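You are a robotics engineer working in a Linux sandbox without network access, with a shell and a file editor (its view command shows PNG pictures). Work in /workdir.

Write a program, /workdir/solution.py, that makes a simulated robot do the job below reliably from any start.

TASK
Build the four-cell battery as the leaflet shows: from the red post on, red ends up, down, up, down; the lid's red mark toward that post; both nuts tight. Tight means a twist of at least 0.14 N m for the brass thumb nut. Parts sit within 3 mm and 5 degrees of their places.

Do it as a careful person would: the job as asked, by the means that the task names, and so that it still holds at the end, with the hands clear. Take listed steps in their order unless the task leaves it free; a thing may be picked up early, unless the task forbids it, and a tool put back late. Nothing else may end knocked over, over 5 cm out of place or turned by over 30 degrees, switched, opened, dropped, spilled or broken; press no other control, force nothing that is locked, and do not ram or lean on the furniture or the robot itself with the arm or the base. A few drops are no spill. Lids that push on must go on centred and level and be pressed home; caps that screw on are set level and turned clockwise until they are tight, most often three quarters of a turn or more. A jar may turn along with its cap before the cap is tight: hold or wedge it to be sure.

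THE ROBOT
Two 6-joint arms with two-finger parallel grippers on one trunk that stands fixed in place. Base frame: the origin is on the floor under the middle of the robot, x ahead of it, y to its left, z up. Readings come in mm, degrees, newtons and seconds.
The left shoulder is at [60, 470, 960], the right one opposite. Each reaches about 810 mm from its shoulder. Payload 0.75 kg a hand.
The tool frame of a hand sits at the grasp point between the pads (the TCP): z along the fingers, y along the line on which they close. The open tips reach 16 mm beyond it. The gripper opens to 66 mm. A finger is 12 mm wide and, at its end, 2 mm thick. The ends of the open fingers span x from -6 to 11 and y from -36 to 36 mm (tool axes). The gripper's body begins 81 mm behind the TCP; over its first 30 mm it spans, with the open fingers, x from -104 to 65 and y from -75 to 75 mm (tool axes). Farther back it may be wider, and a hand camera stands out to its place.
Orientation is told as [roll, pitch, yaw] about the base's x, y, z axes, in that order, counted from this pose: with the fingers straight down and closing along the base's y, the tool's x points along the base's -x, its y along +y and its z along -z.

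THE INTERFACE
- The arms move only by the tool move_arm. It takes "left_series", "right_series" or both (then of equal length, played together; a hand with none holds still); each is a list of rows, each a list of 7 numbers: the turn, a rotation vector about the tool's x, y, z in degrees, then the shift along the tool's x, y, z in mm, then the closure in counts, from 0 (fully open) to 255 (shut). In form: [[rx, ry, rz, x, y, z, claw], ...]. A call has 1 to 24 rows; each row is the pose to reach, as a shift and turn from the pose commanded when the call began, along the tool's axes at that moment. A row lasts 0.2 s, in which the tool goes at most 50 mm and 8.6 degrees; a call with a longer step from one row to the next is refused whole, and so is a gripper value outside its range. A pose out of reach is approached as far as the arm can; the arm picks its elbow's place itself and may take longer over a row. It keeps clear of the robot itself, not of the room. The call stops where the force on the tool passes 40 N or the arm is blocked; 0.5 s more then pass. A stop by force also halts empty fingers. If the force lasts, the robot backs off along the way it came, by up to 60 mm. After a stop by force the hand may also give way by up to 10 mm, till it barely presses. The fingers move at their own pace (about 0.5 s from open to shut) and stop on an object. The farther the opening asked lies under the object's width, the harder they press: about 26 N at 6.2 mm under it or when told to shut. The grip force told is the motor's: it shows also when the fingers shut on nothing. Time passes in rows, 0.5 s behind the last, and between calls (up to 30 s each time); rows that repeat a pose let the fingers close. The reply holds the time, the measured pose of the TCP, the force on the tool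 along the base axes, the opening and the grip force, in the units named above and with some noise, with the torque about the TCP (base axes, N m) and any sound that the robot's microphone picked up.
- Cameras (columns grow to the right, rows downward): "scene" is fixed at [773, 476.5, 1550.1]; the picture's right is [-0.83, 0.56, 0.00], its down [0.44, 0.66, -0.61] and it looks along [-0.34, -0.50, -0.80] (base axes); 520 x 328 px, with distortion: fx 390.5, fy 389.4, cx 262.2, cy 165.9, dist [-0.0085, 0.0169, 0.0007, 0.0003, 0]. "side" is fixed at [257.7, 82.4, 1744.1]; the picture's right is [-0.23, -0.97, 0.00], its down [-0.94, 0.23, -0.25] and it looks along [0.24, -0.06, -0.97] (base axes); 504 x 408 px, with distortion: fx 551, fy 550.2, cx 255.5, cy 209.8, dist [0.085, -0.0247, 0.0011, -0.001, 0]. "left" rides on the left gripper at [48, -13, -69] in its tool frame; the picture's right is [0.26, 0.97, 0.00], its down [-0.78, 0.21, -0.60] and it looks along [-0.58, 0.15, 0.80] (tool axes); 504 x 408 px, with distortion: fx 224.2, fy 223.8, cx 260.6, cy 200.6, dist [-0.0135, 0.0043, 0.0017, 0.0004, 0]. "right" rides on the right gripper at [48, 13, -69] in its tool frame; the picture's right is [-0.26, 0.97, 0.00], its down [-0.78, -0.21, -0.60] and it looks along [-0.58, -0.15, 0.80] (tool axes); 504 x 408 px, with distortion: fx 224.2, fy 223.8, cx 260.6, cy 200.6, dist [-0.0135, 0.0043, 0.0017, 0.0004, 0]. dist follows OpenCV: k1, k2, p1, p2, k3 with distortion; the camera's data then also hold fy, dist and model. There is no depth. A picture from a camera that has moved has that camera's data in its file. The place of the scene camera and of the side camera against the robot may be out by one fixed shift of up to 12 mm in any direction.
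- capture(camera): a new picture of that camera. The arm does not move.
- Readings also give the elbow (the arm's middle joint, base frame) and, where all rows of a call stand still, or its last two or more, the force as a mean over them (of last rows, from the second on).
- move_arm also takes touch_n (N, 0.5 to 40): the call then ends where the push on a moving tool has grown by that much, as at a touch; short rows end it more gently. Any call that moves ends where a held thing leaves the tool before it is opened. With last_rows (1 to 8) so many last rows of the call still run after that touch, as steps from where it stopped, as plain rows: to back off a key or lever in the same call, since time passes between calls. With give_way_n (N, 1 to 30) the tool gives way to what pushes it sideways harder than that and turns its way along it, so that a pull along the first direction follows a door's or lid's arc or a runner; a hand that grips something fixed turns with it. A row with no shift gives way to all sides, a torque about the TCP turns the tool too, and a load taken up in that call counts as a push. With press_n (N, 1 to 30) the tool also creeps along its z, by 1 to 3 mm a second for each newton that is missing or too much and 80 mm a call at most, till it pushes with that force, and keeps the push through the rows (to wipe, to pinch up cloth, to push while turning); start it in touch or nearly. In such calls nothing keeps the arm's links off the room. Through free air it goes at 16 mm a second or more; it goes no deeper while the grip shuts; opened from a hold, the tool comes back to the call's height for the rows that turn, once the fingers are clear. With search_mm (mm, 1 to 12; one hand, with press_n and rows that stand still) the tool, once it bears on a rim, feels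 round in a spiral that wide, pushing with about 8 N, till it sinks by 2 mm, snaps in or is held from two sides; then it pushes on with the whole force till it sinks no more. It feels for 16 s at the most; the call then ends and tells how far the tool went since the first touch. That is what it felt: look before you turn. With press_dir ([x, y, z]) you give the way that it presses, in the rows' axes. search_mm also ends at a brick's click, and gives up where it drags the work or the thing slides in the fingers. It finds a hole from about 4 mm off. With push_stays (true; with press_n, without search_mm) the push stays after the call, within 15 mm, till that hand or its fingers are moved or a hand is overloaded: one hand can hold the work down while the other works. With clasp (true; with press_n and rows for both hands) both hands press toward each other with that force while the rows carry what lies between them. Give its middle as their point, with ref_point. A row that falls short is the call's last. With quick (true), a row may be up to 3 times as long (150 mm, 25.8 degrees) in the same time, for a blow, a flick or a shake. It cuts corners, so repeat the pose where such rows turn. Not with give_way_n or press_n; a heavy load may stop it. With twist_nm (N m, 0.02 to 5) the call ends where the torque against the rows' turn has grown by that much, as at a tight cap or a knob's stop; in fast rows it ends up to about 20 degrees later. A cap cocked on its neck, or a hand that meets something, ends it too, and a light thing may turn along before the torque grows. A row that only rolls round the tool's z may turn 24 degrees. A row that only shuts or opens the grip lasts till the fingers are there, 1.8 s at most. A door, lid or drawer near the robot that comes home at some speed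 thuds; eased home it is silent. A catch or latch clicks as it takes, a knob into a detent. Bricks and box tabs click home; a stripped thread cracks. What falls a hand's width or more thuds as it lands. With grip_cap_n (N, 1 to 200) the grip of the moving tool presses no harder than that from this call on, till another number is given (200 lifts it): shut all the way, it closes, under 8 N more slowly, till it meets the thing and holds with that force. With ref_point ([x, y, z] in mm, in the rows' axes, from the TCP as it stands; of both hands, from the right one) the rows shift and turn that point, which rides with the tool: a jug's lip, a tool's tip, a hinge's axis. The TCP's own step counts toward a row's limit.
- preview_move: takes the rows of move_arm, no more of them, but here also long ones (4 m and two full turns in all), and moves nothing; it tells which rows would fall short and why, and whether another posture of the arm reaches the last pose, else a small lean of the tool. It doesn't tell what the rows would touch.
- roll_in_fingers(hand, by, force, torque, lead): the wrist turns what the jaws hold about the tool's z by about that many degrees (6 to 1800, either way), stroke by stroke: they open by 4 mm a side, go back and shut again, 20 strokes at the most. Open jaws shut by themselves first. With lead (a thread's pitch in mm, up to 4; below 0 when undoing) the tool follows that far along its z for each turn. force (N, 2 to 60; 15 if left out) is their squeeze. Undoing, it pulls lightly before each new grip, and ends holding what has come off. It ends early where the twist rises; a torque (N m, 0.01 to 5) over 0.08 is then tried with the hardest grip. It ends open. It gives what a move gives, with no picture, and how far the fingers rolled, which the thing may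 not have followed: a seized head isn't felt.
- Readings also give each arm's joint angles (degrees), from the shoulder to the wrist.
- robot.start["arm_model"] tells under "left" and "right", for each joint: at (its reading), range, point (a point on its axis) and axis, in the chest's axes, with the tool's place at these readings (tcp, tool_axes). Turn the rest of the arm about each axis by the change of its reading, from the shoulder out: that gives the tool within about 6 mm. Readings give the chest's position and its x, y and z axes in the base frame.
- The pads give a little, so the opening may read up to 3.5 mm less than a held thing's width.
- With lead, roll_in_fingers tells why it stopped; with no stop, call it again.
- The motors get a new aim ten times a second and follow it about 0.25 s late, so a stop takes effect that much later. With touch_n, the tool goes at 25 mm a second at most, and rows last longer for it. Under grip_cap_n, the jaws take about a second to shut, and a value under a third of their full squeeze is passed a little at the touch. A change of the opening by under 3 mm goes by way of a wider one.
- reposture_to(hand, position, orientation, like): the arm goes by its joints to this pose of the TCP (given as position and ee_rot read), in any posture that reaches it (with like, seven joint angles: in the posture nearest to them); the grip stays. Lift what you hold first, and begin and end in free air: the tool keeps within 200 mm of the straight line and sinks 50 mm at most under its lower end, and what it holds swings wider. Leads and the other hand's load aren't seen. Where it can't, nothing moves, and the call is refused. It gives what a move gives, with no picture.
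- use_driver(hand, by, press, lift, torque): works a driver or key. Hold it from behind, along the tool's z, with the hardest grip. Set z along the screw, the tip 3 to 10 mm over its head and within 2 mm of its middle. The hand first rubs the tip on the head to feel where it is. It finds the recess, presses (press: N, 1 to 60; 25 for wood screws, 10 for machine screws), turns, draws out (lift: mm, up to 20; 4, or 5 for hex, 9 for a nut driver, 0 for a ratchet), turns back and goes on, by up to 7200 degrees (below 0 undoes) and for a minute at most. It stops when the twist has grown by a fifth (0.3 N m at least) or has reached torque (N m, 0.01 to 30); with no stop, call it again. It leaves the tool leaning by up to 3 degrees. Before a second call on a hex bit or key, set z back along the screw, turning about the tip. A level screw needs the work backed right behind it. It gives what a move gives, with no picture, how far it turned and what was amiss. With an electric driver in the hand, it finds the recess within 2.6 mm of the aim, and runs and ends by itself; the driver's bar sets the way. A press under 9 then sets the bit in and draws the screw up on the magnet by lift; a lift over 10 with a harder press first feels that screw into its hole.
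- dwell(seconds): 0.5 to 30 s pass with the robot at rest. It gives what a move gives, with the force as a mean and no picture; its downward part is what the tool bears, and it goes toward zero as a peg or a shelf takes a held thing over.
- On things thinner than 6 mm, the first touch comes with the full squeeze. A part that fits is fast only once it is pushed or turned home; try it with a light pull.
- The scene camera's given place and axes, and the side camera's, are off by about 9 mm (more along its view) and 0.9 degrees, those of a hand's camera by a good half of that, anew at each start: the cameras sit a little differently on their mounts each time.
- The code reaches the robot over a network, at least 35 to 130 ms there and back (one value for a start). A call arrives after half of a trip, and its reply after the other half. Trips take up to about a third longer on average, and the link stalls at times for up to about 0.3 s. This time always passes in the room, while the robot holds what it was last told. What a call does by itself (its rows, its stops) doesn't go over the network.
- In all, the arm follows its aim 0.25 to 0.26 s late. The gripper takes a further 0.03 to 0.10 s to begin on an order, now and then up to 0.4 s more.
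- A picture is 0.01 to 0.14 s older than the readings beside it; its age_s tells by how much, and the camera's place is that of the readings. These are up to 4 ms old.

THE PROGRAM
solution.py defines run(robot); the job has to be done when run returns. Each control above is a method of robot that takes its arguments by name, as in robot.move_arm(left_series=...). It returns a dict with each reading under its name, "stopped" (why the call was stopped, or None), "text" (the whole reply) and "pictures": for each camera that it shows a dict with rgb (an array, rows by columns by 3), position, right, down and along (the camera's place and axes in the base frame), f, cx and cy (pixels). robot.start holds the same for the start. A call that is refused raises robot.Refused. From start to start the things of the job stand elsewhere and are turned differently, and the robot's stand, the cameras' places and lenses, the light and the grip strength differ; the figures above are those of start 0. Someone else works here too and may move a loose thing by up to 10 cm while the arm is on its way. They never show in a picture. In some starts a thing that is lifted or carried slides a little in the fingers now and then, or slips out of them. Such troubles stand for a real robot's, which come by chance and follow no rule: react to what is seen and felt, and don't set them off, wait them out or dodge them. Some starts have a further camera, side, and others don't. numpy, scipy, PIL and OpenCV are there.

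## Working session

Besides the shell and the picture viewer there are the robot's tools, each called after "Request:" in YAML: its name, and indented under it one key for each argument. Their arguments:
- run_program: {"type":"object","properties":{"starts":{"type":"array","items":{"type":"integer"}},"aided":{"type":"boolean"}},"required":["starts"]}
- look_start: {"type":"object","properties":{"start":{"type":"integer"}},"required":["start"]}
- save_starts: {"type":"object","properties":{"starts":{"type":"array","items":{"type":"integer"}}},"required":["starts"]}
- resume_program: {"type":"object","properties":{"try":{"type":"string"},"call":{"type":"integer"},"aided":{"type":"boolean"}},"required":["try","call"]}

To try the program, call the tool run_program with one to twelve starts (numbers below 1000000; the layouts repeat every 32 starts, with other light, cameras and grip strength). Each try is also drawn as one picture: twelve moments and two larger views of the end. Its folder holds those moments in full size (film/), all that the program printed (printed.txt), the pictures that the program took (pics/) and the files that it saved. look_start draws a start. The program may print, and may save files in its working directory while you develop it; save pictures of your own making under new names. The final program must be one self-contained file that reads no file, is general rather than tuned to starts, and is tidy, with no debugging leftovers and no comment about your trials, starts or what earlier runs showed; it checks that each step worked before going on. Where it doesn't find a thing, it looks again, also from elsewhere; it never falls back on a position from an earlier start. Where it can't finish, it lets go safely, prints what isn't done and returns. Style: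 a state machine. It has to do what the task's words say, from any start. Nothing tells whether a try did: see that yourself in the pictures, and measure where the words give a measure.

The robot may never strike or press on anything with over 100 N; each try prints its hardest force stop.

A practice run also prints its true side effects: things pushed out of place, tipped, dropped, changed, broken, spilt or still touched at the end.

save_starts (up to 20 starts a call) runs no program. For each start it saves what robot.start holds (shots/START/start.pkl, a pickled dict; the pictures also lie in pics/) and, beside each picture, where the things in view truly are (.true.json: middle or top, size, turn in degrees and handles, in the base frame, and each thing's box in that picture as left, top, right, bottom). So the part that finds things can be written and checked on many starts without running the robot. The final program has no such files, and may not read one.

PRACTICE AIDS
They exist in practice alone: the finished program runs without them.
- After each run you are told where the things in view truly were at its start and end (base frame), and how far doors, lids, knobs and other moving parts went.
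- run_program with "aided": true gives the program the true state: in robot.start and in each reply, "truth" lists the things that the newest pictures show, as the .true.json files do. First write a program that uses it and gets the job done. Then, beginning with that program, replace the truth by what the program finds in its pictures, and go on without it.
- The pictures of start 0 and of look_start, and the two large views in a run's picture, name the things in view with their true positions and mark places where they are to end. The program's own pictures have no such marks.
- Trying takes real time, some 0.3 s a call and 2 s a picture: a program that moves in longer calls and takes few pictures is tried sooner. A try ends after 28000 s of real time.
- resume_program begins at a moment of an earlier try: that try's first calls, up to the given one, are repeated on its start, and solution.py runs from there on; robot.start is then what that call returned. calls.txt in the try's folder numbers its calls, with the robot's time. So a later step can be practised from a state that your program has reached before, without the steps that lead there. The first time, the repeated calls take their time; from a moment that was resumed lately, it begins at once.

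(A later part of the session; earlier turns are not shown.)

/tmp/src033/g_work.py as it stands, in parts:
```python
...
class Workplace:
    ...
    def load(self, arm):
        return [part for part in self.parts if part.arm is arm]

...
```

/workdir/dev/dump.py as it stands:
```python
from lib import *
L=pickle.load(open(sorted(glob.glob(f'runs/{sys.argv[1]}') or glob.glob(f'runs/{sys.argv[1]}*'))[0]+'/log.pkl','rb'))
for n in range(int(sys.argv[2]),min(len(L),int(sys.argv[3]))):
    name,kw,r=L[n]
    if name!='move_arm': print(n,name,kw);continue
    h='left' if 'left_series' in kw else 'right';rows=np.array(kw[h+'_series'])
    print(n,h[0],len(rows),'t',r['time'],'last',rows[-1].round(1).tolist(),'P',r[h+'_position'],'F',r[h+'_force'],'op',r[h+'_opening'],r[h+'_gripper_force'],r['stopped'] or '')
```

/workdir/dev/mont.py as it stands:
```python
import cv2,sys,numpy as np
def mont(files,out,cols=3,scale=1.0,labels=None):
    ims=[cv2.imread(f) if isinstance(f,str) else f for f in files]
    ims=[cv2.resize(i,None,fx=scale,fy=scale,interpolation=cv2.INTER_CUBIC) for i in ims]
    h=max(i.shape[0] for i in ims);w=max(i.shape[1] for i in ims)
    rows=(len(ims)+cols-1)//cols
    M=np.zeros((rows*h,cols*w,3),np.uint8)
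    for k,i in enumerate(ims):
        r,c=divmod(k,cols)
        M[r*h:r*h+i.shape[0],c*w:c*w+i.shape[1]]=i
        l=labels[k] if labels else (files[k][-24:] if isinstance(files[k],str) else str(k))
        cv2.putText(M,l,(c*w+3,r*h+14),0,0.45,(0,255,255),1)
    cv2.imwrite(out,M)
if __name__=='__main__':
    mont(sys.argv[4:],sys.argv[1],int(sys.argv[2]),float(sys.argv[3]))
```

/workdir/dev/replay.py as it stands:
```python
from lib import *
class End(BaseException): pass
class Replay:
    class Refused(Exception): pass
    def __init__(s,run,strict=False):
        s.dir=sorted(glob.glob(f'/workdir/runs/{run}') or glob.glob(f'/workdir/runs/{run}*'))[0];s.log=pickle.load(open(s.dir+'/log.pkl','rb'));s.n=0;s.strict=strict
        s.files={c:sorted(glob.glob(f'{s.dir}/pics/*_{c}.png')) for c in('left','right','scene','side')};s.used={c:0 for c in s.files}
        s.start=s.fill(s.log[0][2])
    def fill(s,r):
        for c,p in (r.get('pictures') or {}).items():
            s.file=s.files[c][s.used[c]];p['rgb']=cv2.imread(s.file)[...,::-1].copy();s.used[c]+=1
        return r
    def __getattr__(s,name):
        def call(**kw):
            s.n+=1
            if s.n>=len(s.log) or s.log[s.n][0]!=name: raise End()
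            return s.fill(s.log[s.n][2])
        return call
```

```bash
cd /workdir; for r in 3 12 21 28 14 10 8 20 22 30 63 26; do echo "== $r"; grep -A1 "screw_down" runs/033_start$r/out.txt | cut -c1-330 | head -8; done; python3 dev/dump.py 033_start28 462 492 2>/dev/null || (cd dev; python3 dump.py 033_start28 462 492)
```

```text
== 3
#screw_down c388 t1063  stroke left 140 32 L392:0.77 f0.56/0.9mm0d L394:0.72 f0.65/0.3mm0d 140 139 139 140 139 139 139 140 140 L442:0.55 f0.60/0.7mm0d sit [0.7 0.8 2.0 0.3 -0.1 -0.0] L445:0.74 f0.60/1.0mm0d L447:0.76 f0.68/0.3mm0d 140 139 139 140 139 139 101S 
!!c479 screw_down: the fingers closed to 0.7 mm, not on the nut

== 12
#screw_down c369 t927  stroke left 120 40 L374:0.82 f0.58/0.7mm1d L377:0.83 f0.76/0.1mm0d 120 120 119 119 119 119 119 119 119 119 119 L432:0.62 f0.46/0.6mm1d sit [0.2 0.3 1.7 0.2 0.7 0.0] L435:0.81 f0.64/0.2mm0d L437:0.80 f0.70/0.1mm0d 119 119 119 119 119 119 119 118 
!!c482 screw_down: the fingers closed to 0.0 mm, not on the nut

== 21
#screw_down c376 t940  stroke left 120 38 L381:0.82 f0.57/0.5mm0d L383:0.79 f0.64/0.2mm0d 120 119 120 120 119 120 119 119 119 119 119 L448:0.62 f0.51/0.2mm1d sit [0.3 0.0 1.3 0.7 0.4 0.0] L451:0.83 f0.75/0.4mm0d L453:0.82 f0.64/0.1mm0d 120 120 120 119 
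!!c476 screw_down: the fingers closed to 0.0 mm, not on the nut

== 28
#screw_down c371 t949  stroke left 155 35 L376:0.79 f0.60/0.7mm0d L382:0.80 f0.58/0.2mm0d 155 154 154 154 154 154 154 154 L435:0.63 f0.59/0.5mm0d sit [-0.2 -0.0 1.9 0.2 -0.1 -0.0] L438:0.79 f0.64/0.9mm0d L440:0.82 f0.58/0.1mm0d 154 154 154 154 154 154 133S 
!!c490 screw_down: the fingers closed to 0.0 mm, not on the nut

== 14
#screw_down c383 t920  stroke left 155 28 L388:0.64 f0.66/0.5mm0d L390:0.68 f0.61/0.3mm0d 155 155 154 155 154 154 154 154 L444:0.65 f0.52/0.5mm1d sit [0.1 -0.2 1.8 0.7 0.4 0.0] L447:0.68 f0.70/0.9mm0d L449:0.65 f0.58/0.3mm0d 154 154 154 154 154 154 112S 
!!c497 screw_down: the fingers closed to 0.0 mm, not on the nut

== 10
#screw_down c509 t1249  stroke left 95 45 L514:0.79 f0.69/0.6mm0d L516:0.76 f0.64/0.3mm0d 94 94 94 94 95 94 95 95 94 95 95 94 95 L584:0.62 f0.59/0.6mm2d sit [-0.0 0.5 1.4 -2.2 0.4 -0.0] L587:0.80 f0.59/1.4mm0d L591:0.80 f0.66/0.1mm0d 95 94 95 95 95 94 94 94 95 94 94 
!!c653 screw_down: the fingers closed to 0.0 mm, not on the nut

== 8
#screw_down c452 t1192  stroke right 120 35 R457:0.82 f0.61/0.5mm0d R459:0.85 f0.59/0.4mm0d 120 120 120 119 119 120 119 119 119 120 120 R511:0.78 f0.55/0.5mm0d sit [-0.1 -0.1 1.4 0.2 0.1 0.0] R514:0.80 f0.53/0.6mm0d R516:0.95 f0.56/0.4mm0d 119 120 120 120 119 119 119 61S 33 39 34 10S 34 15S R593:0.97 f0.57/0.6mm1d sit [-0.2 -1.5
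#inspect c593 t1559 nut on the black post R597:0.82 R599:0.54 -> n[-94 -258 1]t29y-177m1.39 
--
#screw_down c703 t1796  stroke right 180 0 R708:0.85 f0.56/1.0mm0d R714:0.73 f0.46/0.4mm0d 179 180 180 180 180 180 179 R765:0.74 f0.65/0.5mm1d sit [-0.4 0.8 1.6 0.7 0.3 0.0] R768:0.79 f0.55/0.9mm0d R770:0.73 f0.47/0.2mm0d 180 180 180 179 179 10S 33 1S 34 6S R829:0.75 f0.51/0.9mm0d sit [0.0 -0.4 0.8 0.2 0.4 0.0] 
#screw_down c829 t2087  stroke right 125 40 R831:0.74 f0.64/1.5mm0d R834:0.94 f0.61/0.3mm0d 18S 33 20S 34 2S R867:0.73 f0.59/1.2mm1d sit [0.0 -2.3 0.3 0.7 0.2 0.0] 
#review c867 t2148  L870:0.79 sit [0.6 -0.1 -0.2 0.3 -0.7 0.5] sit [-0.5 -0.2 -0.2 0.7 -1.9 -0.0] sit [-0.4 0.2 -0.6 -0.4 0.3 -0.0] sit [0.1 -0.2 0.8 0.1 0.6 0.0] sit [-0.6 -0.1 0.0 -0.2 0.2 -0.0] L872:0.83 R876:0.96 sit [-0.4 -0.5 -0.3 -0.1 -0.6 -0.2] sit [-0.4 -0.2 0.0 0.4 0.2 0.0] sit [-0.7 0.0 0.1 -0.2 0.1 -0.0] 
== 20
#screw_down c369 t865  stroke right 125 42 R373:0.83 f0.53/1.7mm0d R378:0.86 f0.58/0.5mm0d 125 124 125 124 124 124 124 124 124 124 R437:0.61 f0.52/0.5mm1d sit [1.0 -0.2 1.4 1.0 0.2 0.0] R440:0.70 f0.54/0.5mm0d R445:0.78 f0.54/0.3mm0d 125 124 124 124 125 124 124 106S 34 40 34 17S 34 18S R524:0.98 f0.61/1.0mm1d sit [0.1 -1.1 -0.1 
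#inspect c524 t1243 nut on the black post L527:0.73 L529:0.91 -> n[-119 123 -4]t180y-153m1.50 
--
#screw_down c573 t1359  stroke right 180 0 R576:0.76 f0.54/0.6mm0d R579:0.64 f0.50/0.2mm0d 180 180 180 180 179 180 179 R631:0.78 f0.70/0.5mm1d sit [0.6 -0.1 1.7 -1.2 -0.3 -0.0] R634:0.73 f0.56/0.6mm0d R637:0.69 f0.46/0.6mm0d 180 180 179 180 179 13S 33 33S 33 2S 33 1S R711:0.68 f0.59/1.5mm1d sit [-0.2 -0.8 1.5 0.4 0.6 0.0] 
#screw_down c711 t1663  stroke right 120 35 R713:0.86 f0.65/1.1mm0d R719:0.93 f0.62/0.5mm0d 12S 34 11S 34 12S R753:0.98 f0.60/1.0mm1d sit [0.1 -2.5 0.8 0.9 0.2 0.0] 
#review c753 t1733  L756:0.90 sit [-0.1 0.0 -0.4 0.3 -1.8 0.0] sit [0.3 -0.5 -0.1 0.1 -0.5 0.9] sit [-0.3 0.2 -0.3 -0.5 0.3 -0.0] sit [-0.1 -0.5 2.0 0.7 0.6 0.0] sit [-0.8 0.3 0.0 -0.6 0.3 -0.0] L758:0.87 sit [-0.7 -0.5 -0.3 -0.4 0.3 -0.0] R762:0.93 sit [-0.2 -0.2 -0.1 0.1 -0.4 -0.3] sit [-0.8 -0.2 0.0 -0.1 0.1 -0.0] 
== 22
#screw_down c359 t922  stroke left 180 2 L364:0.96 f0.93/1.5mm0d L366:0.91 f0.82/0.1mm0d 180 180 180 180 179 180 180 L420:0.75 f0.69/0.8mm0d sit [0.1 -1.1 1.4 -0.0 0.5 -0.0] L423:0.75 f0.85/0.4mm0d L426:0.79 f0.86/0.2mm0d 180 180 179 179 179 27S 34 4S 34 18S L494:0.89 f0.95/0.3mm2d sit [0.3 -0.6 -0.3 0.7 -1.5 0.0] 
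#inspect c494 t1220 nut on the black post L497:0.77 L499:0.86 
--
#screw_down c544 t1351  stroke right 165 13 R550:0.74 f0.77/0.3mm0d R555:0.58 f0.67/0.2mm0d 165 164 164 164 164 165 165 164 R617:0.75 f0.57/0.9mm2d sit [-0.4 -0.3 2.1 -1.7 -0.4 -0.0] R620:0.69 f0.73/1.1mm0d R622:0.73 f0.62/0.2mm0d 164 164 164 165 164 44S 33 25S 33 25S 33 26S 33 28S 33 30S 33 31S 33 32S 33 1S R763:0.61 f0.75/1.2m
#screw_down c811 t1871  stroke left 180 2 L815:0.75 f0.91/0.8mm1d L819:0.93 f0.84/0.2mm0d 16S 33 19S 33 19S L856:0.92 f0.90/1.0mm2d sit [0.3 -0.5 0.2 0.7 -1.5 0.0] 
#review c856 t1948  L859:0.93 sit [0.0 -0.1 -0.4 0.8 -2.3 0.0] sit [-0.4 0.0 -0.2 0.4 -0.6 0.0] sit [-0.2 0.3 0.0 -0.0 0.0 -0.0] sit [0.2 0.0 -0.2 0.2 -0.7 0.3] sit [0.0 0.4 -0.4 -0.1 0.1 -0.0] sit [-0.5 0.4 -0.2 -0.2 0.1 -0.0] sit [-0.2 -0.2 1.2 -0.9 0.3 -0.0] sit [-0.6 0.0 0.0 -0.3 0.1 -0.0] 
== 30
#screw_down c355 t859  stroke right 120 35 R359:0.91 f0.59/0.6mm0d R361:0.96 f0.62/0.8mm0d 120 120 119 119 119 119 119 119 120 119 120 R420:0.70 f0.44/1.3mm0d sit [-0.3 0.2 1.7 0.4 0.2 0.0] R423:0.95 f0.57/0.7mm0d R425:0.96 f0.56/0.3mm0d 120 119 120 120 120 119 119 57S 33 38 34 5S 34 6S R501:0.96 f0.57/0.7mm1d sit [0.3 -1.3 -0.1
#inspect c501 t1235 nut on the black post R504:0.86 R507:0.60 -> n[-100 -43 1]t50y-175m1.28 
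--
#screw_down c555 t1431  stroke right 180 0 R560:0.79 f0.52/0.4mm0d R562:0.65 f0.47/0.2mm0d 180 179 180 180 180 180 180 R609:0.92 f0.69/0.6mm0d sit [-0.3 -0.2 1.4 0.1 0.4 0.0] R612:0.71 f0.36/2.5mm0d R618:0.65 f0.47/2.5mm0d 180 180 180 180 179 12S 33 0S 33 2S R681:0.70 f0.39/0.8mm0d sit [0.0 -0.6 0.6 0.3 0.3 0.0] 
#screw_down c681 t1743  stroke right 125 40 R683:0.87 f0.56/1.4mm0d R687:0.84 f0.48/0.7mm0d 123S 34 14S 34 16S R721:0.94 f0.59/1.3mm1d sit [0.3 -2.8 0.4 0.9 0.0 0.0] 
#review c721 t1821  L724:0.86 sit [-0.4 -0.3 -0.4 0.9 -2.1 0.0] sit [0.2 -0.2 -0.4 0.2 -0.3 0.9] sit [-0.1 -0.1 0.0 -0.2 0.1 -0.0] sit [0.2 -0.2 0.8 0.4 0.4 0.0] sit [-0.5 0.2 0.0 -0.6 0.2 -0.0] L726:0.86 R730:0.89 sit [-0.4 -0.2 -0.2 0.1 -0.5 -0.3] sit [-0.6 0.2 0.0 0.6 0.2 0.0] sit [-0.6 0.0 0.3 -0.6 0.2 -0.0] 
== 63
#screw_down c372 t914  stroke right 120 35 R378:0.88 f0.60/0.9mm0d R380:0.84 f0.61/0.4mm0d 119 120 119 119 119 119 120 120 119 119 120 R435:0.56 f0.52/0.6mm1d sit [0.1 -0.3 1.8 0.3 0.5 -0.0] R438:0.84 f0.60/1.2mm1d R440:0.72 f0.57/0.3mm0d 120 119 119 120 119 119 119 59S 33 39 33 20S 33 19S R515:0.95 f0.48/1.2mm1d sit [-0.7 -1.9 
#inspect c515 t1288 nut on the black post L518:0.83 L521:0.86 -> n[-98 184 1]t42y-155m1.42 
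--
#screw_down c552 t1381  stroke right 180 2 R557:0.68 f0.49/0.7mm0d R559:0.64 f0.44/0.1mm0d 180 180 179 179 180 180 179 R610:0.00 f0.56/0.8mm1d sit [-0.2 -0.4 1.8 0.5 0.6 -0.0] R613:0.67 f0.42/0.6mm0d R616:0.57 f0.46/0.2mm0d 180 180 179 179 180 31S 34 20S 33 4S R686:0.56 f0.52/1.4mm1d sit [0.0 -1.2 1.3 0.6 0.7 -0.0] 
#screw_down c686 t1689  stroke right 125 40 R688:0.88 f0.59/0.5mm0d R691:0.90 f0.49/0.4mm0d 19S 33 22S 33 22S R720:0.82 f0.51/0.6mm1d sit [-1.1 -2.4 0.4 1.1 -0.2 0.0] 
#review c720 t1749  L723:0.86 sit [-0.8 -0.7 -0.1 1.6 -1.0 0.0] sit [0.9 -0.1 -0.3 0.3 -0.6 0.7] sit [-0.2 -0.2 -0.3 -0.4 0.3 -0.0] sit [0.1 -0.7 1.1 0.9 0.7 -0.0] sit [-0.8 0.2 0.0 -0.2 0.2 -0.0] L725:0.86 R729:0.94 sit [-0.5 0.0 -0.1 0.1 -0.4 -0.2] sit [-0.4 0.2 0.0 0.1 0.1 -0.0] sit [-0.6 0.1 -0.0 -0.4 -0.0 -0.0] 
== 26
#screw_down c354 t880  stroke right 180 2 R359:0.92 f0.73/0.5mm1d R362:0.93 f0.73/0.3mm0d 179 179 180 180 180 179 180 R415:0.85 f0.45/0.8mm0d sit [1.1 0.4 2.6 -0.2 -0.2 -0.0] R418:0.88 f0.71/1.2mm1d R422:0.96 f0.67/0.2mm0d 179 179 179 179 179 20S 33 2S 32 30S 32 1S 33 1S R514:0.82 f0.66/1.2mm1d sit [0.5 -0.9 1.6 1.2 0.5 0.0] 
#inspect c514 t1221 nut on the black post R517:0.93 R520:0.00 -> n[-112 -117 0]t0y52m1.72 
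--
#screw_down c548 t1303  stroke right 180 0 R553:0.80 f0.56/0.6mm0d R556:0.77 f0.46/0.4mm0d 179 180 180 179 179 180 180 R609:0.93 f0.75/0.7mm0d sit [0.3 0.2 1.3 -0.1 -0.1 -0.0] R612:0.89 f0.47/0.6mm0d R615:0.73 f0.48/0.5mm0d 180 180 180 180 179 5S 32 1S 33 1S R675:0.85 f0.56/1.4mm1d sit [0.3 -0.7 1.2 0.6 0.5 0.0] 
#screw_down c675 t1603  stroke right 180 2 R677:0.88 f0.70/0.5mm0d R680:0.81 f0.68/0.4mm0d 2S 33 1S 32 2S R714:0.89 f0.71/0.6mm1d sit [0.7 -1.1 1.9 0.7 0.4 0.0] 
#review c714 t1664  L717:0.85 sit [-0.5 0.1 -0.2 0.7 -1.4 -0.0] sit [0.5 -0.1 -0.1 0.3 -0.4 0.8] sit [0.2 -0.9 2.3 0.8 0.6 0.0] sit [-1.0 0.0 0.0 -0.2 0.2 0.0] L719:0.90 R723:0.96 sit [-0.3 -0.3 -0.1 0.2 -0.3 -0.3] sit [-0.7 0.0 0.0 0.4 0.2 0.0] sit [-1.1 -0.0 -0.0 -0.6 0.1 -0.0] sit [-0.2 -0.1 -0.2 0.1 0.1 0.0] 
462 l 4 t 1181.3 last [0.1, -0.1, 0.1, 1.0, 0.2, -1.5, 112.0] P [480.0, 71.6, 856.2] F [2.6, -2.6, -0.9] op 37.5 0.0 
463 l 4 t 1182.7 last [-0.2, -0.1, 0.0, -0.2, 0.9, -0.6, 112.0] P [480.1, 72.0, 861.3] F [-2.0, 2.7, -0.8] op 37.5 0.0 
464 l 4 t 1184.0 last [0.0, 0.1, 0.1, 0.9, -0.2, 0.7, 112.0] P [479.9, 71.8, 859.0] F [1.6, -3.5, -0.9] op 37.5 0.1 
465 l 2 t 1185.4 last [-0.0, 0.0, 0.0, 0.0, -0.0, 0.0, 255.0] P [479.8, 72.0, 859.0] F [4.9, -6.7, 1.3] op 20.7 25.4 
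466 l 24 t 1190.8 last [87.7, 0.8, 125.2, -8.7, -3.8, 3.3, 255.0] P [489.7, 74.9, 870.7] F [-6.3, 5.6, 2.9] op 20.2 23.4 
467 l 2 t 1191.9 last [-0.0, -0.0, -0.0, 0.0, 0.0, -0.0, 112.0] P [488.5, 74.7, 867.5] F [-8.2, 4.7, -0.1] op 37.3 0.1 
468 l 24 t 1197.3 last [-88.0, 0.5, -125.3, 3.2, -8.8, 13.9, 112.0] P [478.0, 72.7, 855.4] F [-5.9, 8.3, 0.8] op 37.3 0.1 
469 l 2 t 1198.2 last [1.0, 0.0, -0.6, -6.1, -2.3, -10.0, 112.0] P [478.1, 70.9, 856.0] F [3.9, -5.5, -1.0] op 37.3 0.1 
470 l 4 t 1199.6 last [-0.0, -0.2, -0.2, -3.0, 0.2, -0.3, 112.0] P [479.6, 71.4, 865.5] F [3.3, -4.8, 1.0] op 37.3 0.0 
471 l 5 t 1201.2 last [-0.2, -0.0, 0.4, 3.3, 0.4, 2.3, 112.0] P [478.9, 73.4, 855.7] F [0.1, 0.4, -0.8] op 37.3 0.1 
472 l 4 t 1202.5 last [0.2, 0.2, -0.2, 0.3, -0.8, -0.8, 112.0] P [479.7, 71.3, 859.1] F [5.7, -6.6, -0.4] op 37.3 0.0 
473 l 2 t 1203.9 last [0.0, -0.0, 0.0, 0.0, -0.0, 0.0, 255.0] P [479.7, 71.8, 858.8] F [0.2, 0.9, 0.6] op 20.7 25.6 
474 l 24 t 1211.2 last [87.5, 0.7, 125.5, -10.4, -3.5, 1.7, 255.0] P [490.4, 75.5, 870.3] F [-8.3, 5.7, 1.4] op 20.2 24.2 
475 l 2 t 1212.2 last [-0.0, -0.0, -0.0, -0.0, -0.0, -0.0, 112.0] P [489.0, 74.0, 868.9] F [-5.9, 3.0, 0.5] op 37.3 0.1 
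476 l 24 t 1217.5 last [-87.9, 0.4, -125.4, 2.9, -8.8, 14.0, 112.0] P [478.6, 72.6, 858.0] F [-6.3, 9.2, 0.9] op 37.3 0.2 
477 l 2 t 1218.6 last [0.7, 0.0, -0.5, -4.4, -1.7, -7.2, 112.0] P [478.7, 70.6, 861.2] F [-1.7, 3.5, -0.5] op 37.3 0.0 
478 l 4 t 1220.0 last [-0.3, -0.1, 0.2, 0.1, 1.4, 4.4, 112.0] P [479.4, 71.2, 857.2] F [-0.2, -0.1, -1.2] op 37.3 0.1 
479 l 2 t 1221.5 last [-0.0, -0.0, -0.0, 0.0, 0.0, 0.0, 255.0] P [480.4, 72.3, 857.2] F [-0.3, 1.2, -0.1] op 20.7 25.7 
480 l 24 t 1230.5 last [87.8, 0.7, 125.3, -8.2, -4.0, 1.3, 255.0] P [490.2, 74.9, 868.5] F [-9.2, 5.6, 2.4] op 20.2 23.6 
481 l 2 t 1231.7 last [-0.0, 0.0, -0.0, 0.0, 0.0, 0.0, 112.0] P [490.5, 74.8, 868.0] F [-1.6, 1.5, 2.1] op 37.3 0.0 
482 l 24 t 1237.0 last [-87.9, 0.4, -125.2, 2.0, -8.6, 12.5, 112.0] P [477.4, 70.7, 855.3] F [-6.4, 7.7, 1.3] op 37.3 0.1 
483 l 2 t 1238.0 last [0.7, 0.0, -0.5, -4.6, -1.7, -7.4, 112.0] P [478.0, 70.2, 857.6] F [-4.6, 6.2, -0.8] op 37.3 0.0 
484 l 4 t 1239.3 last [-0.2, 0.1, -0.1, -0.9, 1.3, 2.0, 112.0] P [479.8, 71.7, 856.3] F [2.7, -5.0, -1.0] op 37.3 0.0 
485 l 2 t 1240.7 last [0.0, 0.0, 0.0, 0.0, -0.0, -0.0, 255.0] P [479.7, 72.1, 855.9] F [-0.7, 0.4, -0.5] op 20.7 25.7 
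486 l 24 t 1248.3 last [87.7, 0.6, 125.5, -7.7, -4.3, 1.9, 255.0] P [491.1, 76.8, 867.4] F [5.3, -1.7, 4.7] op 20.2 23.5 stopped in row 21 (left hand): the torque grew by the amount asked; the commanded pose is now the measured one
487 l 2 t 1249.3 last [0.0, 0.0, -0.0, 0.0, 0.0, 0.0, 112.0] P [492.3, 77.3, 866.6] F [6.5, -3.3, 2.4] op 37.0 0.1 
488 l 23 t 1254.5 last [-75.4, 1.1, -107.4, 2.2, -12.8, 13.9, 112.0] P [475.5, 71.8, 850.6] F [-3.2, 5.2, -0.8] op 37.3 0.0 
489 l 5 t 1256.1 last [0.8, -0.5, -0.1, -5.6, -1.7, -2.8, 112.0] P [479.1, 71.1, 855.5] F [0.6, -1.7, -1.1] op 37.3 0.0 
490 l 2 t 1258.0 last [-0.0, 0.0, 0.0, -0.0, 0.0, 0.0, 255.0] P [478.9, 71.9, 854.1] F [2.7, -4.1, -0.2] op 0.0 10.1 
491 l 2 t 1258.9 last [-0.0, 0.0, 0.0, -0.0, 0.0, 0.0, 216.0] P [479.0, 71.9, 854.3] F [0.7, -1.7, -1.0] op 9.9 0.0 
```

```bash
cd /workdir/dev; cat lib.py build.py; ls; cat rec.py 2>/dev/null; python3 - <<'E'
import pickle
L=pickle.load(open('/workdir/runs/033_start28/log.pkl','rb'))
n,kw,r=L[486]
print(r.keys())
print(r['text'][:1500] if 'text' in r else None)
print(r.get('truth'))
E
cat ../runs/033_start28/printed.txt | tail -30
```

```text
import sys,glob,pickle,json,time,os
sys.path.insert(0,'/workdir/dev')
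from mont import mont
for f in sorted(glob.glob('/workdir/src/*.py')):
    exec(compile(open(f).read(),f,'exec'))
np.set_printoptions(precision=2,suppress=True,linewidth=170)
def overlay(view,edges=None,s=2,gamma=.7,crop=None,reach=2.0):
    im=cv2.resize((255*(view.rgb/255)**gamma).astype(np.uint8)[...,::-1],None,fx=s,fy=s,interpolation=cv2.INTER_CUBIC)
    for e in (edges if isinstance(edges,list) else [edges]):
      if e is not None and len(e):
        o,q=view.match(e,reach)
        for (u,v),oo,qq in zip(e.uv,o,q):
            cv2.circle(im,(int((u+.5)*s*16-8),int((v+.5)*s*16-8)),12 if s>1.2 else 7,(0,255,0) if abs(oo)<1 and qq>.2 else (255,0,255),-1,cv2.LINE_AA,4)
    if crop is not None:
        c,w,h=crop;x0=int(np.clip(c[0]-w/2,0,view.size[0]-w));y0=int(np.clip(c[1]-h/2,0,view.size[1]-h))
        im=im[int(y0*s):int((y0+h)*s),int(x0*s):int((x0+w)*s)]
    return im
def render(view,bodies):
    u,v=np.meshgrid(np.arange(view.size[0]),np.arange(view.size[1]))
    d,c,o=view.trace(bodies,np.c_[u.ravel(),v.ravel()].astype(float))
    return c.reshape(view.size[1],view.size[0],3).astype(np.uint8)[...,::-1].copy()
def oldpics(run):
    return [e for e in pickle.load(open(f'/workdir/runs/{run}/log.pkl','rb')) if e['kind']=='pic']
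def rpy(r): return Rotation.from_euler('xyz',r,degrees=True).as_matrix()@DOWN
def loadpic(f):
    p=json.load(open(f[:-4]+'.json'));p['rgb']=cv2.imread(f)[...,::-1].copy();return p
def runpics(run,cam):
    return [loadpic(f) for f in sorted(glob.glob(f'/workdir/runs/{run}/pics/*_{cam}.png'))]
import sys,glob
s=''.join(open(f).read() for f in sorted(glob.glob('/workdir/src/*.py'))).rstrip()+'\n'
if len(sys.argv)>1:
    s+='\n\n'+open('/workdir/dev/recorder.py').read()+''.join(open(f).read() for f in sys.argv[1:])
open('/workdir/solution.py','w').write(s)
G.pkl
_cp.py
_cp2.py
_cp3.py
b1.py
base0.py
build.py
c1.py
c2.py
c3.py
c4.py
c5.py
c6.py
c7.py
cam.py
cp.py
d1.py
d2.py
d3.py
d4.py
d5.py
d6.py
d7.py
d8.py
d9.py
dump.py
ed.py
fake.py
fr.py
fr2.py
j1.py
j2.py
j3.py
k1.py
k2.py
k3.py
kin.py
layouts.py
lib.py
list.py
list2.py
mkcp.py
mont.py
mounts.pkl
n0.py
n1.py
n2.py
n3.py
n4.py
n5.py
p1.py
p2.py
p3.py
p4.py
p5.py
poses.pkl
recorder.py
replay.py
rp.py
s1.py
see.py
t1.py
t10.py
t11.py
t12.py
t13.py
t14.py
t15.py
t16.py
t17.py
t18.py
t19.py
t2.py
t20.py
t21.py
t22.py
t23.py
t24.py
t25.py
t3.py
t4.py
t5.py
t6.py
t7.py
t8.py
t9.py
trunk.pkl
views.py
w1.py
w2.py
w3.py
w4.py
x0.py
x1.py
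x2.py
x2b.py
x3.py
y0.py
y1.py
y2.py
y3.py
z0.py
dict_keys(['stopped', 'time', 'left_position', 'left_ee_rot', 'left_force', 'left_wrist_torque', 'left_opening', 'left_gripper_force', 'left_joint angles', 'left_elbow', 'right_position', 'right_ee_rot', 'right_force', 'right_wrist_torque', 'right_opening', 'right_gripper_force', 'right_joint angles', 'right_elbow', "left joints allow a turn about the tool's z of", 'chest position', 'chest axes', 'stopped in row 21 (left hand)', 'truth', 'pictures'])
None
[{'name': 'teal cell', 'centre': [485.0, -26.0, 799.0], 'size': [21.0, 21.0, 70.0], 'yaw': -89.0, 'tilt': 180, 'foot_top_z': [764.0, 835.0]}, {'name': 'teal cell', 'centre': [485.0, 23.0, 799.0], 'size': [21.0, 21.0, 70.0], 'yaw': 165.0, 'tilt': 180, 'foot_top_z': [764.0, 835.0]}, {'name': 'teal cell', 'centre': [485.0, -1.0, 799.0], 'size': [21.0, 21.0, 70.0], 'yaw': -90.0, 'tilt': 0, 'foot_top_z': [764.0, 835.0]}, {'name': 'teal cell', 'centre': [485.0, 48.0, 799.0], 'size': [21.0, 21.0, 70.0], 'yaw': -120.0, 'tilt': 0, 'foot_top_z': [764.0, 835.0]}, {'name': 'white spacer', 'centre': [485.0, 11.0, 823.0], 'size': [144.0, 32.0, 8.0], 'yaw': 90.0, 'tilt': 0, 'foot_top_z': [819.0, 827.0]}, {'name': 'grey contact lid', 'centre': [486.0, 11.0, 842.0], 'size': [144.0, 32.0, 30.0], 'yaw': -90.0, 'tilt': 0, 'foot_top_z': [827.0, 857.0]}, {'name': 'brass thumb nut', 'centre': [485.0, 72.0, 849.0], 'size': [22.0, 21.0, 14.0], 'yaw': 82.0, 'tilt': 0, 'foot_top_z': [842.0, 856.0]}, {'name': 'brass thumb nut', 'centre': [372.0, -205.0, 757.0], 'size': [22.0, 21.0, 14.0], 'yaw': -41.0, 'tilt': 0, 'foot_top_z': [750.0, 764.0]}, {'name': 'cell holder', 'centre': [485.0, 11.0, 807.0], 'size': [144.0, 32.0, 96.0], 'yaw': -90.0, 'tilt': 0, 'foot_top_z': [759.0, 855.0]}, {'name': 'cream pack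 board', 'centre': [475.0, 10.0, 758.0], 'size': [580.0, 150.0, 17.0], 'yaw': -90.0, 'tilt': 0, 'foot_top_z': [750.0, 767.0]}, {'name': 'cell leaflet', 'centre': [655.0, 40.0, 883.0], 'size': [420.0, 193.0, 265.0], 'yaw': -90.0, 'tilt': 0, 'foot_top_z': [750.0, 1015.0]}, {'name': 'radio transmitter', 'centre': [518.0, 450.0, 771.0], 'size': [180.0, 215.0, 42.0], 'yaw': -90.0, 'tilt': 0, 'foot_top_z': [750.0, 792.0]}, {'name': 'motor bell', 'centre': [786.0, -180.0, 925.0], 'moves': 'turns', 'axis': [0.0, 0.0, 1.0], 'pivot': [786.0, -180.0, 908.0], 'now': 0.0, 'shut_open': [0.0, 360.0]}, {'name': 'red propeller nut', 'centre': [786.0, -180.0, 947.0], 'size': [13.0, 11.0, 18.0], 'yaw': -90.0, 'tilt': 0, 'foot_top_z': [938.0, 956.0]}, {'name': 'long-nose pliers', 'centre': [795.0, -205.0, 759.0], 'size': [148.0, 33.0, 11.0], 'yaw': -85.0, 'tilt': 0, 'foot_top_z': [754.0, 765.0]}, {'name': 'pliers handle', 'centre': [812.0, -189.0, 759.0], 'moves': 'turns', 'axis': [0.0, 0.0, -1.0], 'pivot': [805.0, -227.0, 755.0], 'now': 0.0, 'shut_open': [0.0, 35.0]}]
calls 792 cpu 509 troubles 14 the black post is not in place; the nut on the red post is not tight; the nut on the black post is not tight.
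```

```bash
cd /workdir/dev; cat recorder.py; cat > tr1.py <<'E'
from lib import *
L=pickle.load(open(f'/workdir/runs/{sys.argv[1]}/log.pkl','rb'))
last=None
for n in range(int(sys.argv[2]),min(len(L),int(sys.argv[3]))):
    name,kw,r=L[n]
    t=r.get('truth') or []
    s=' '.join(f"{x['name'][:6]}{x['centre']}y{x['yaw']:.0f}t{x['tilt']}" for x in t if x['name'] in('cell holder',) or (x['name']=='brass thumb nut' and x['centre'][2]>800))
    h='left' if 'left_series' in kw else 'right'
    print(n,name[:4],len(kw.get(h+'_series',[])),r.get('time'),r.get(h+'_opening'),list(r.get('pictures') or []),s,(r.get('stopped') or '')[:20], [k for k in r if 'sound' in k or 'heard' in k])
E
python3 tr1.py 033_start28 476 492
```

```text
import pickle as _pickle, time as _time
np.set_printoptions(precision=2,suppress=True,linewidth=170)
class Recorder:
    def __init__(s,robot):
        s.robot=robot;s.start=robot.start;s.Refused=robot.Refused;s.log=[('start',{},s.strip(robot.start))]
    def strip(s,r):
        r=dict(r);r.pop('text',None)
        if r.get('pictures'): r['pictures']={k:{a:b for a,b in p.items() if a!='rgb'} for k,p in r['pictures'].items()}
        return r
    def __getattr__(s,name):
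        if name=='n': raise AttributeError(name)
        def call(**kw):
            r=getattr(s.robot,name)(**kw);s.log.append((name,kw,s.strip(r)));return r
        return call
    def save(s): _pickle.dump(s.log,open('log.pkl','wb'))
def truth_parts(start):
    T=start['truth'];H=np.array([t for t in T if t['name']=='cell holder'][0]['centre']);H[2]=758.8
    P=[]
    for t in T:
        c=np.array(t['centre'])-H
        if t['name']=='teal cell': P.append(Part(CELL,pose(c,about(0,90))))
        if t['name']=='white spacer': P.append(Part(SPACER,pose(c,about(2,t['yaw']+90)@about(1,-t['tilt']))))
        if t['name']=='grey contact lid': P.append(Part(LID,pose((c[0],c[1],0),about(2,t['yaw']+90))))
        if t['name']=='brass thumb nut': P.append(Part(NUT,pose(c+2*Z)))
    return H,P
def lean(T): return f'{angle(-T[:3,2],Z):.0f}@{heading(-T[:3,2]):.0f}'
def run(robot):
    import traceback
    import sys
    R=Recorder(robot);t=_time.process_time();out=sys.stdout;sys.stdout=open('out.txt','w',buffering=1)
    try: main(R)
    except Exception: print(traceback.format_exc()[-900:]);print(traceback.format_exc()[-200:],file=out)
    finally:
        sys.stdout=out;R.save();T=open('out.txt').read();print('calls',len(R.log)-1,'cpu',round(_time.process_time()-t),'troubles',T.count('!!'),T[-110:].split('#')[-1])
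476 move 24 1217.5 37.3 [] brass [484.0, 72.0, 850.0]y-13t0 cell h[484.0, 11.0, 807.0]y-90t0  []
477 move 2 1218.6 37.3 [] brass [484.0, 72.0, 850.0]y-13t0 cell h[484.0, 11.0, 807.0]y-90t0  []
478 move 4 1220.0 37.3 [] brass [484.0, 72.0, 850.0]y-13t0 cell h[484.0, 11.0, 807.0]y-90t0  []
479 move 2 1221.5 20.7 [] brass [485.0, 72.0, 850.0]y-13t0 cell h[485.0, 11.0, 807.0]y-90t0  []
480 move 24 1230.5 20.2 [] brass [485.0, 72.0, 850.0]y-157t0 cell h[485.0, 11.0, 807.0]y-90t0  []
481 move 2 1231.7 37.3 [] brass [484.0, 72.0, 850.0]y-157t0 cell h[484.0, 11.0, 807.0]y-90t0  []
482 move 24 1237.0 37.3 [] brass [485.0, 72.0, 849.0]y-157t0 cell h[485.0, 11.0, 807.0]y-90t0  []
483 move 2 1238.0 37.3 [] brass [485.0, 72.0, 850.0]y-157t0 cell h[484.0, 11.0, 807.0]y-90t0  []
484 move 4 1239.3 37.3 [] brass [485.0, 72.0, 850.0]y-157t0 cell h[484.0, 11.0, 807.0]y-90t0  []
485 move 2 1240.7 20.7 [] brass [485.0, 72.0, 850.0]y-157t0 cell h[485.0, 11.0, 807.0]y-90t0  []
486 move 24 1248.3 20.2 [] brass [485.0, 72.0, 849.0]y82t0 cell h[485.0, 11.0, 807.0]y-90t0 stopped in row 21 (l []
487 move 2 1249.3 37.0 [] brass [489.0, 72.0, 850.0]y83t3 cell h[487.0, 11.0, 808.0]y-90t3  []
488 move 23 1254.5 37.3 [] brass [518.0, 72.0, 848.0]y83t23 cell h[502.0, 11.0, 809.0]y-90t23  []
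489 move 5 1256.1 37.3 [] brass [520.0, 72.0, 848.0]y83t24 cell h[503.0, 11.0, 809.0]y-90t24  []
490 move 2 1258.0 0.0 [] brass [520.0, 72.0, 848.0]y83t24 cell h[503.0, 11.0, 809.0]y-90t24  []
491 move 2 1258.9 9.9 [] brass [520.0, 72.0, 848.0]y83t24 cell h[503.0, 11.0, 809.0]y-90t24  []
```

```bash
cd /workdir/dev; for a in "3 468 481" "12 472 484" "21 466 478" "14 486 499" "10 642 655"; do set -- $a; echo == $1; python3 tr1.py 033_start$1 $2 $3 | cut -c1-120; done; cat rp.py k2.py k3.py
```

```text
== 3
468 move 22 1295.8 20.9 [] brass [436.0, 21.0, 850.0]y146t0 cell h[435.0, -40.0, 807.0]y-90t0  []
469 move 2 1297.0 36.7 [] brass [435.0, 21.0, 850.0]y146t0 cell h[435.0, -40.0, 807.0]y-90t0  []
470 move 23 1302.3 36.7 [] brass [435.0, 21.0, 850.0]y146t0 cell h[435.0, -40.0, 807.0]y-90t0  []
471 move 2 1303.7 20.9 [] brass [435.0, 21.0, 850.0]y146t0 cell h[435.0, -40.0, 807.0]y-90t0  []
472 move 22 1309.1 20.9 [] brass [435.0, 21.0, 849.0]y7t0 cell h[435.0, -40.0, 807.0]y-90t0  []
473 move 2 1310.3 37.0 [] brass [435.0, 21.0, 849.0]y7t0 cell h[435.0, -40.0, 807.0]y-90t0  []
474 move 23 1315.5 37.0 [] brass [435.0, 21.0, 849.0]y7t0 cell h[435.0, -40.0, 807.0]y-90t0  []
475 move 2 1316.9 20.9 [] brass [436.0, 21.0, 849.0]y7t0 cell h[435.0, -40.0, 807.0]y-90t0  []
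476 move 22 1323.0 20.2 [] brass [436.0, 21.0, 849.0]y-82t1 cell h[435.0, -40.0, 807.0]y-90t1 stopped in row 16 (l []
477 move 2 1324.2 37.2 [] brass [435.0, 21.0, 849.0]y-82t0 cell h[435.0, -40.0, 807.0]y-90t0  []
478 move 18 1328.4 37.2 [] brass [463.0, 20.0, 849.0]y-82t19 cell h[449.0, -41.0, 810.0]y-90t19  []
479 move 2 1330.2 0.7 [] brass [456.0, 20.0, 850.0]y-82t15 cell h[446.0, -41.0, 809.0]y-90t15  []
480 move 2 1331.6 10.8 [] brass [459.0, 20.0, 850.0]y-82t16 cell h[447.0, -41.0, 810.0]y-90t16  []
== 12
472 move 2 1203.7 37.1 [] brass [535.0, 71.0, 849.0]y11t0 cell h[535.0, 10.0, 807.0]y-90t0  []
473 move 21 1208.5 37.1 [] brass [535.0, 71.0, 849.0]y11t0 cell h[535.0, 10.0, 807.0]y-90t0  []
474 move 4 1210.0 37.1 [] brass [535.0, 71.0, 849.0]y11t0 cell h[535.0, 10.0, 807.0]y-90t0  []
475 move 4 1211.3 37.4 [] brass [535.0, 71.0, 849.0]y11t0 cell h[535.0, 10.0, 807.0]y-90t0  []
476 move 2 1212.5 20.7 [] brass [535.0, 71.0, 850.0]y12t0 cell h[535.0, 10.0, 807.0]y-90t0  []
477 move 19 1220.5 20.3 [] brass [536.0, 71.0, 849.0]y-99t0 cell h[535.0, 10.0, 807.0]y-90t0  []
478 move 2 1221.7 37.1 [] brass [535.0, 71.0, 849.0]y-99t0 cell h[535.0, 10.0, 807.0]y-90t0  []
479 move 21 1226.6 37.1 [] brass [557.0, 71.0, 850.0]y-98t15 cell h[546.0, 10.0, 809.0]y-90t15  []
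480 move 4 1228.0 37.1 [] brass [560.0, 71.0, 850.0]y-98t17 cell h[548.0, 10.0, 810.0]y-90t17  []
481 move 4 1229.4 37.1 [] brass [561.0, 71.0, 850.0]y-98t18 cell h[548.0, 10.0, 810.0]y-90t18  []
482 move 2 1230.8 0.0 [] brass [556.0, 71.0, 850.0]y-98t15 cell h[546.0, 10.0, 809.0]y-90t15  []
483 move 2 1231.8 10.1 [] brass [560.0, 71.0, 850.0]y-98t17 cell h[548.0, 10.0, 810.0]y-90t17  []
== 21
466 move 4 1170.8 36.9 [] brass [534.0, 71.0, 851.0]y174t0 cell h[534.0, 10.0, 807.0]y-90t0  []
467 move 2 1172.4 20.8 [] brass [534.0, 71.0, 851.0]y174t0 cell h[534.0, 10.0, 807.0]y-90t0  []
468 move 19 1178.1 20.5 [] brass [534.0, 71.0, 850.0]y53t0 cell h[534.0, 10.0, 807.0]y-90t0  []
469 move 2 1179.3 36.7 [] brass [534.0, 71.0, 850.0]y53t0 cell h[534.0, 10.0, 807.0]y-90t0  []
470 move 21 1184.1 36.7 [] brass [534.0, 71.0, 850.0]y53t0 cell h[534.0, 10.0, 807.0]y-90t0  []
471 move 4 1185.5 36.7 [] brass [534.0, 71.0, 850.0]y53t0 cell h[534.0, 10.0, 807.0]y-90t0  []
472 move 2 1187.0 20.3 [] brass [534.0, 71.0, 850.0]y53t0 cell h[534.0, 10.0, 807.0]y-90t0  []
473 move 19 1192.6 20.3 [] brass [535.0, 71.0, 850.0]y-65t1 cell h[535.0, 10.0, 807.0]y-90t1  []
474 move 2 1193.8 37.2 [] brass [533.0, 71.0, 850.0]y-65t1 cell h[533.0, 10.0, 807.0]y-90t1  []
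475 move 21 1198.7 37.2 [] brass [560.0, 70.0, 851.0]y-66t18 cell h[547.0, 9.0, 810.0]y-90t18  []
476 move 2 1200.5 0.0 [] brass [556.0, 70.0, 851.0]y-66t15 cell h[545.0, 9.0, 809.0]y-90t15  []
477 move 2 1201.7 9.9 [] brass [556.0, 70.0, 851.0]y-66t15 cell h[545.0, 9.0, 809.0]y-90t15  []
== 14
486 move 24 1186.1 36.7 [] brass [484.0, 71.0, 849.0]y14t0 cell h[484.0, 10.0, 807.0]y-90t0  []
487 move 2 1187.1 36.7 [] brass [484.0, 71.0, 849.0]y14t0 cell h[484.0, 10.0, 807.0]y-90t0  []
488 move 2 1188.4 20.9 [] brass [484.0, 71.0, 850.0]y14t0 cell h[484.0, 10.0, 807.0]y-90t0  []
489 move 24 1194.7 20.2 [] brass [486.0, 71.0, 849.0]y-77t1 cell h[485.0, 10.0, 807.0]y-90t1 stopped in row 18 (l []
490 move 2 1195.8 37.1 [] brass [485.0, 71.0, 849.0]y-77t0 cell h[484.0, 10.0, 807.0]y-90t0  []
491 move 19 1200.2 37.1 [] brass [513.0, 71.0, 849.0]y-78t19 cell h[499.0, 10.0, 810.0]y-90t19  []
492 move 4 1201.6 37.1 [] brass [519.0, 71.0, 848.0]y-78t23 cell h[502.0, 10.0, 809.0]y-90t23  []
493 move 4 1202.9 37.1 [] brass [520.0, 71.0, 848.0]y-78t24 cell h[503.0, 10.0, 809.0]y-90t24  []
494 move 4 1204.3 37.1 [] brass [521.0, 71.0, 848.0]y-78t25 cell h[503.0, 10.0, 809.0]y-90t25  []
495 move 5 1206.0 37.1 [] brass [521.0, 71.0, 848.0]y-78t25 cell h[503.0, 10.0, 809.0]y-90t25  []
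496 move 4 1207.3 37.1 [] brass [521.0, 71.0, 848.0]y-78t25 cell h[503.0, 10.0, 809.0]y-90t25  []
497 move 2 1209.1 0.0 [] brass [521.0, 71.0, 848.0]y-78t25 cell h[503.0, 10.0, 809.0]y-90t25  []
498 move 2 1210.2 10.1 [] brass [521.0, 71.0, 848.0]y-78t25 cell h[503.0, 10.0, 809.0]y-90t25  []
== 10
642 move 2 1583.9 36.7 [] brass [585.0, 71.0, 849.0]y178t0 cell h[585.0, 10.0, 807.0]y-90t0  []
643 move 17 1587.9 36.7 [] brass [585.0, 71.0, 849.0]y178t0 cell h[585.0, 10.0, 807.0]y-90t0  []
644 move 2 1589.3 20.7 [] brass [585.0, 71.0, 850.0]y178t0 cell h[585.0, 10.0, 807.0]y-90t0  []
645 move 15 1594.2 20.2 [] brass [585.0, 71.0, 849.0]y93t0 cell h[585.0, 10.0, 807.0]y-90t0  []
646 move 2 1596.2 37.2 [] brass [585.0, 71.0, 849.0]y93t0 cell h[585.0, 10.0, 807.0]y-90t0  []
647 move 17 1600.3 37.2 [] brass [585.0, 71.0, 849.0]y93t0 cell h[585.0, 10.0, 807.0]y-90t0  []
648 move 5 1601.9 37.2 [] brass [585.0, 71.0, 849.0]y93t0 cell h[585.0, 10.0, 807.0]y-90t0  []
649 move 2 1603.9 20.7 [] brass [585.0, 71.0, 849.0]y93t0 cell h[585.0, 10.0, 807.0]y-90t0  []
650 move 15 1609.9 20.2 [] brass [586.0, 71.0, 849.0]y27t0 cell h[585.0, 10.0, 807.0]y-91t0  []
651 move 2 1612.0 37.2 [] brass [585.0, 71.0, 849.0]y27t0 cell h[585.0, 10.0, 807.0]y-90t0  []
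652 move 18 1616.2 37.2 [] brass [609.0, 70.0, 850.0]y28t16 cell h[597.0, 9.0, 810.0]y-90t16  []
653 move 2 1618.1 0.0 [] brass [607.0, 70.0, 850.0]y28t15 cell h[596.0, 9.0, 809.0]y-90t15  []
654 move 2 1619.3 10.0 [] brass [607.0, 70.0, 850.0]y28t15 cell h[596.0, 9.0, 809.0]y-90t15  []
"""replay helpers from checkpoints"""
from replay import *
import lib,builtins;pr=builtins.print
for f in ('recorder','z0'): exec(open(f'/workdir/dev/{f}.py').read(),lib.__dict__)
def at(run,n,quiet=True,back=0):
    """job as it is when call n has returned (runs on until the next call)"""
    R=Replay(run);C=pickle.load(open(R.dir+'/cps.pkl','rb'));ks=sorted(k for k in C if k<n-back)
    if quiet: lib.print=lambda *a,**k:None
    if ks:
        k=ks[-1]
        for e in R.log[1:k+1]:
            for c in (e[2].get('pictures') or {}): R.used[c]+=1
        R.n=k;job=lib.thaw(R,C[k][1]);st=getattr(job,C[k][0])
    else: job=Job(R);st=job.find_bench
    R.log=R.log[:n+1];fb=Job.find_bench
    def once(self): Job.find_bench=fb;return st
    Job.find_bench=once
    return R,job
def until(run,n):
    R,job=at(run,n)
    try: job.run()
    except End: pass
    return R,job
def names(W):
    N={id(b):n for n,b in dict(table=TABLE,board=BOARD,chocks=CHOCKS,leaflet=LEAFLET,tx=TRANSMITTER,holder=W.holder).items()}
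    return N
def closest(W,arm,k=4):
    out=[];mine=[('hand',arm.hand().at(arm.T))]+[('held',p.body) for p in W.load(arm)]
    obs=[(n,b) for n,b in dict(table=TABLE,board=BOARD,chocks=CHOCKS,leaflet=LEAFLET,tx=TRANSMITTER,holder=W.holder,other=W.other(arm).hand().at(W.other(arm).T)).items()]+[(p.kind.name+str(p.place.round()),p.body) for p in W.parts if p.arm is not arm]
    for n,b in mine:
        for i,s in enumerate(b.solids):
            A=Cluster([Body([s]).at(b.T)])
            for m,o in obs:
                if A.clearance(np.eye(4),Cluster([o]),15)<15:
                    for j,t in enumerate(o.solids): out.append((round(float(A.clearance(np.eye(4),Cluster([Body([t]).at(o.T)]),15)),1),f'{n}{i}',f'{m}:{j}'))
    return sorted(out)[:k]
from rp import *
for a in sys.argv[1:]:
    run,n=a.split(':');n=int(n);R,job=until(run,n);W=job.work;kw=R.log[n][1];arm=W.arms['right_series' in kw];r=R.log[n][2]
    pr(a,arm.side,'n',R.n,'tcp',arm.T[:3,3].round(),lib.lean(arm.T),'q',arm.q.round(),'aim-q',(arm.aim-arm.q).round(1),'F',r[arm.side+'_force'],'M',r[arm.side+'_wrist_torque'],'\n    ',closest(W,arm))
    pr('     pins in tool',[apply(inv(arm.T),(0,y,PIN_TOP)).round() .tolist() for y in POSTS],'op',arm.opening,'F tool',(arm.T[:3,:3].T@r[arm.side+'_force']).round())
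"""k3.py RUN:n[:x,y,z,size] ...: the picture of call n, cropped about a bench point, with model edges"""
from rp import *
ims=[];labels=[];k0=Workplace.look;last={}
def look(self,arm,afresh=False):
    v=k0(self,arm,afresh);last['v']=v;last['n']=self.robot.n;return v
Workplace.look=look
for a in sys.argv[1:]:
    p=a.split(':');R,job=until(p[0],int(p[1]));v=last['v'];W=job.work
    c=list(map(float,p[2].split(','))) if len(p)>2 else None
    s=float(os.environ.get('W',600))/(c[3] if c else 504)
    tg=[b for b in W.bodies(*W.arms) if any(x.edges for x in b.solids)]
    if os.environ.get('CH'):
        for x in CHOCKS.solids: x.edges=True
        tg=[CHOCKS]
    e=None if os.environ.get('RAW') else v.edges(tg,[b for b in W.bodies() if b not in tg and not any(b.solids is t.solids for t in tg)])
    ims.append(overlay(v,e,s=s,crop=(v.project(np.array(c[:3])),c[3],c[3]*.75) if c else None));labels.append(f'{p[0][4:]} {last["n"]}')
mont(ims,'/workdir/pics/a.png',min(int(os.environ.get('C',2)),len(ims)),1,labels)
```

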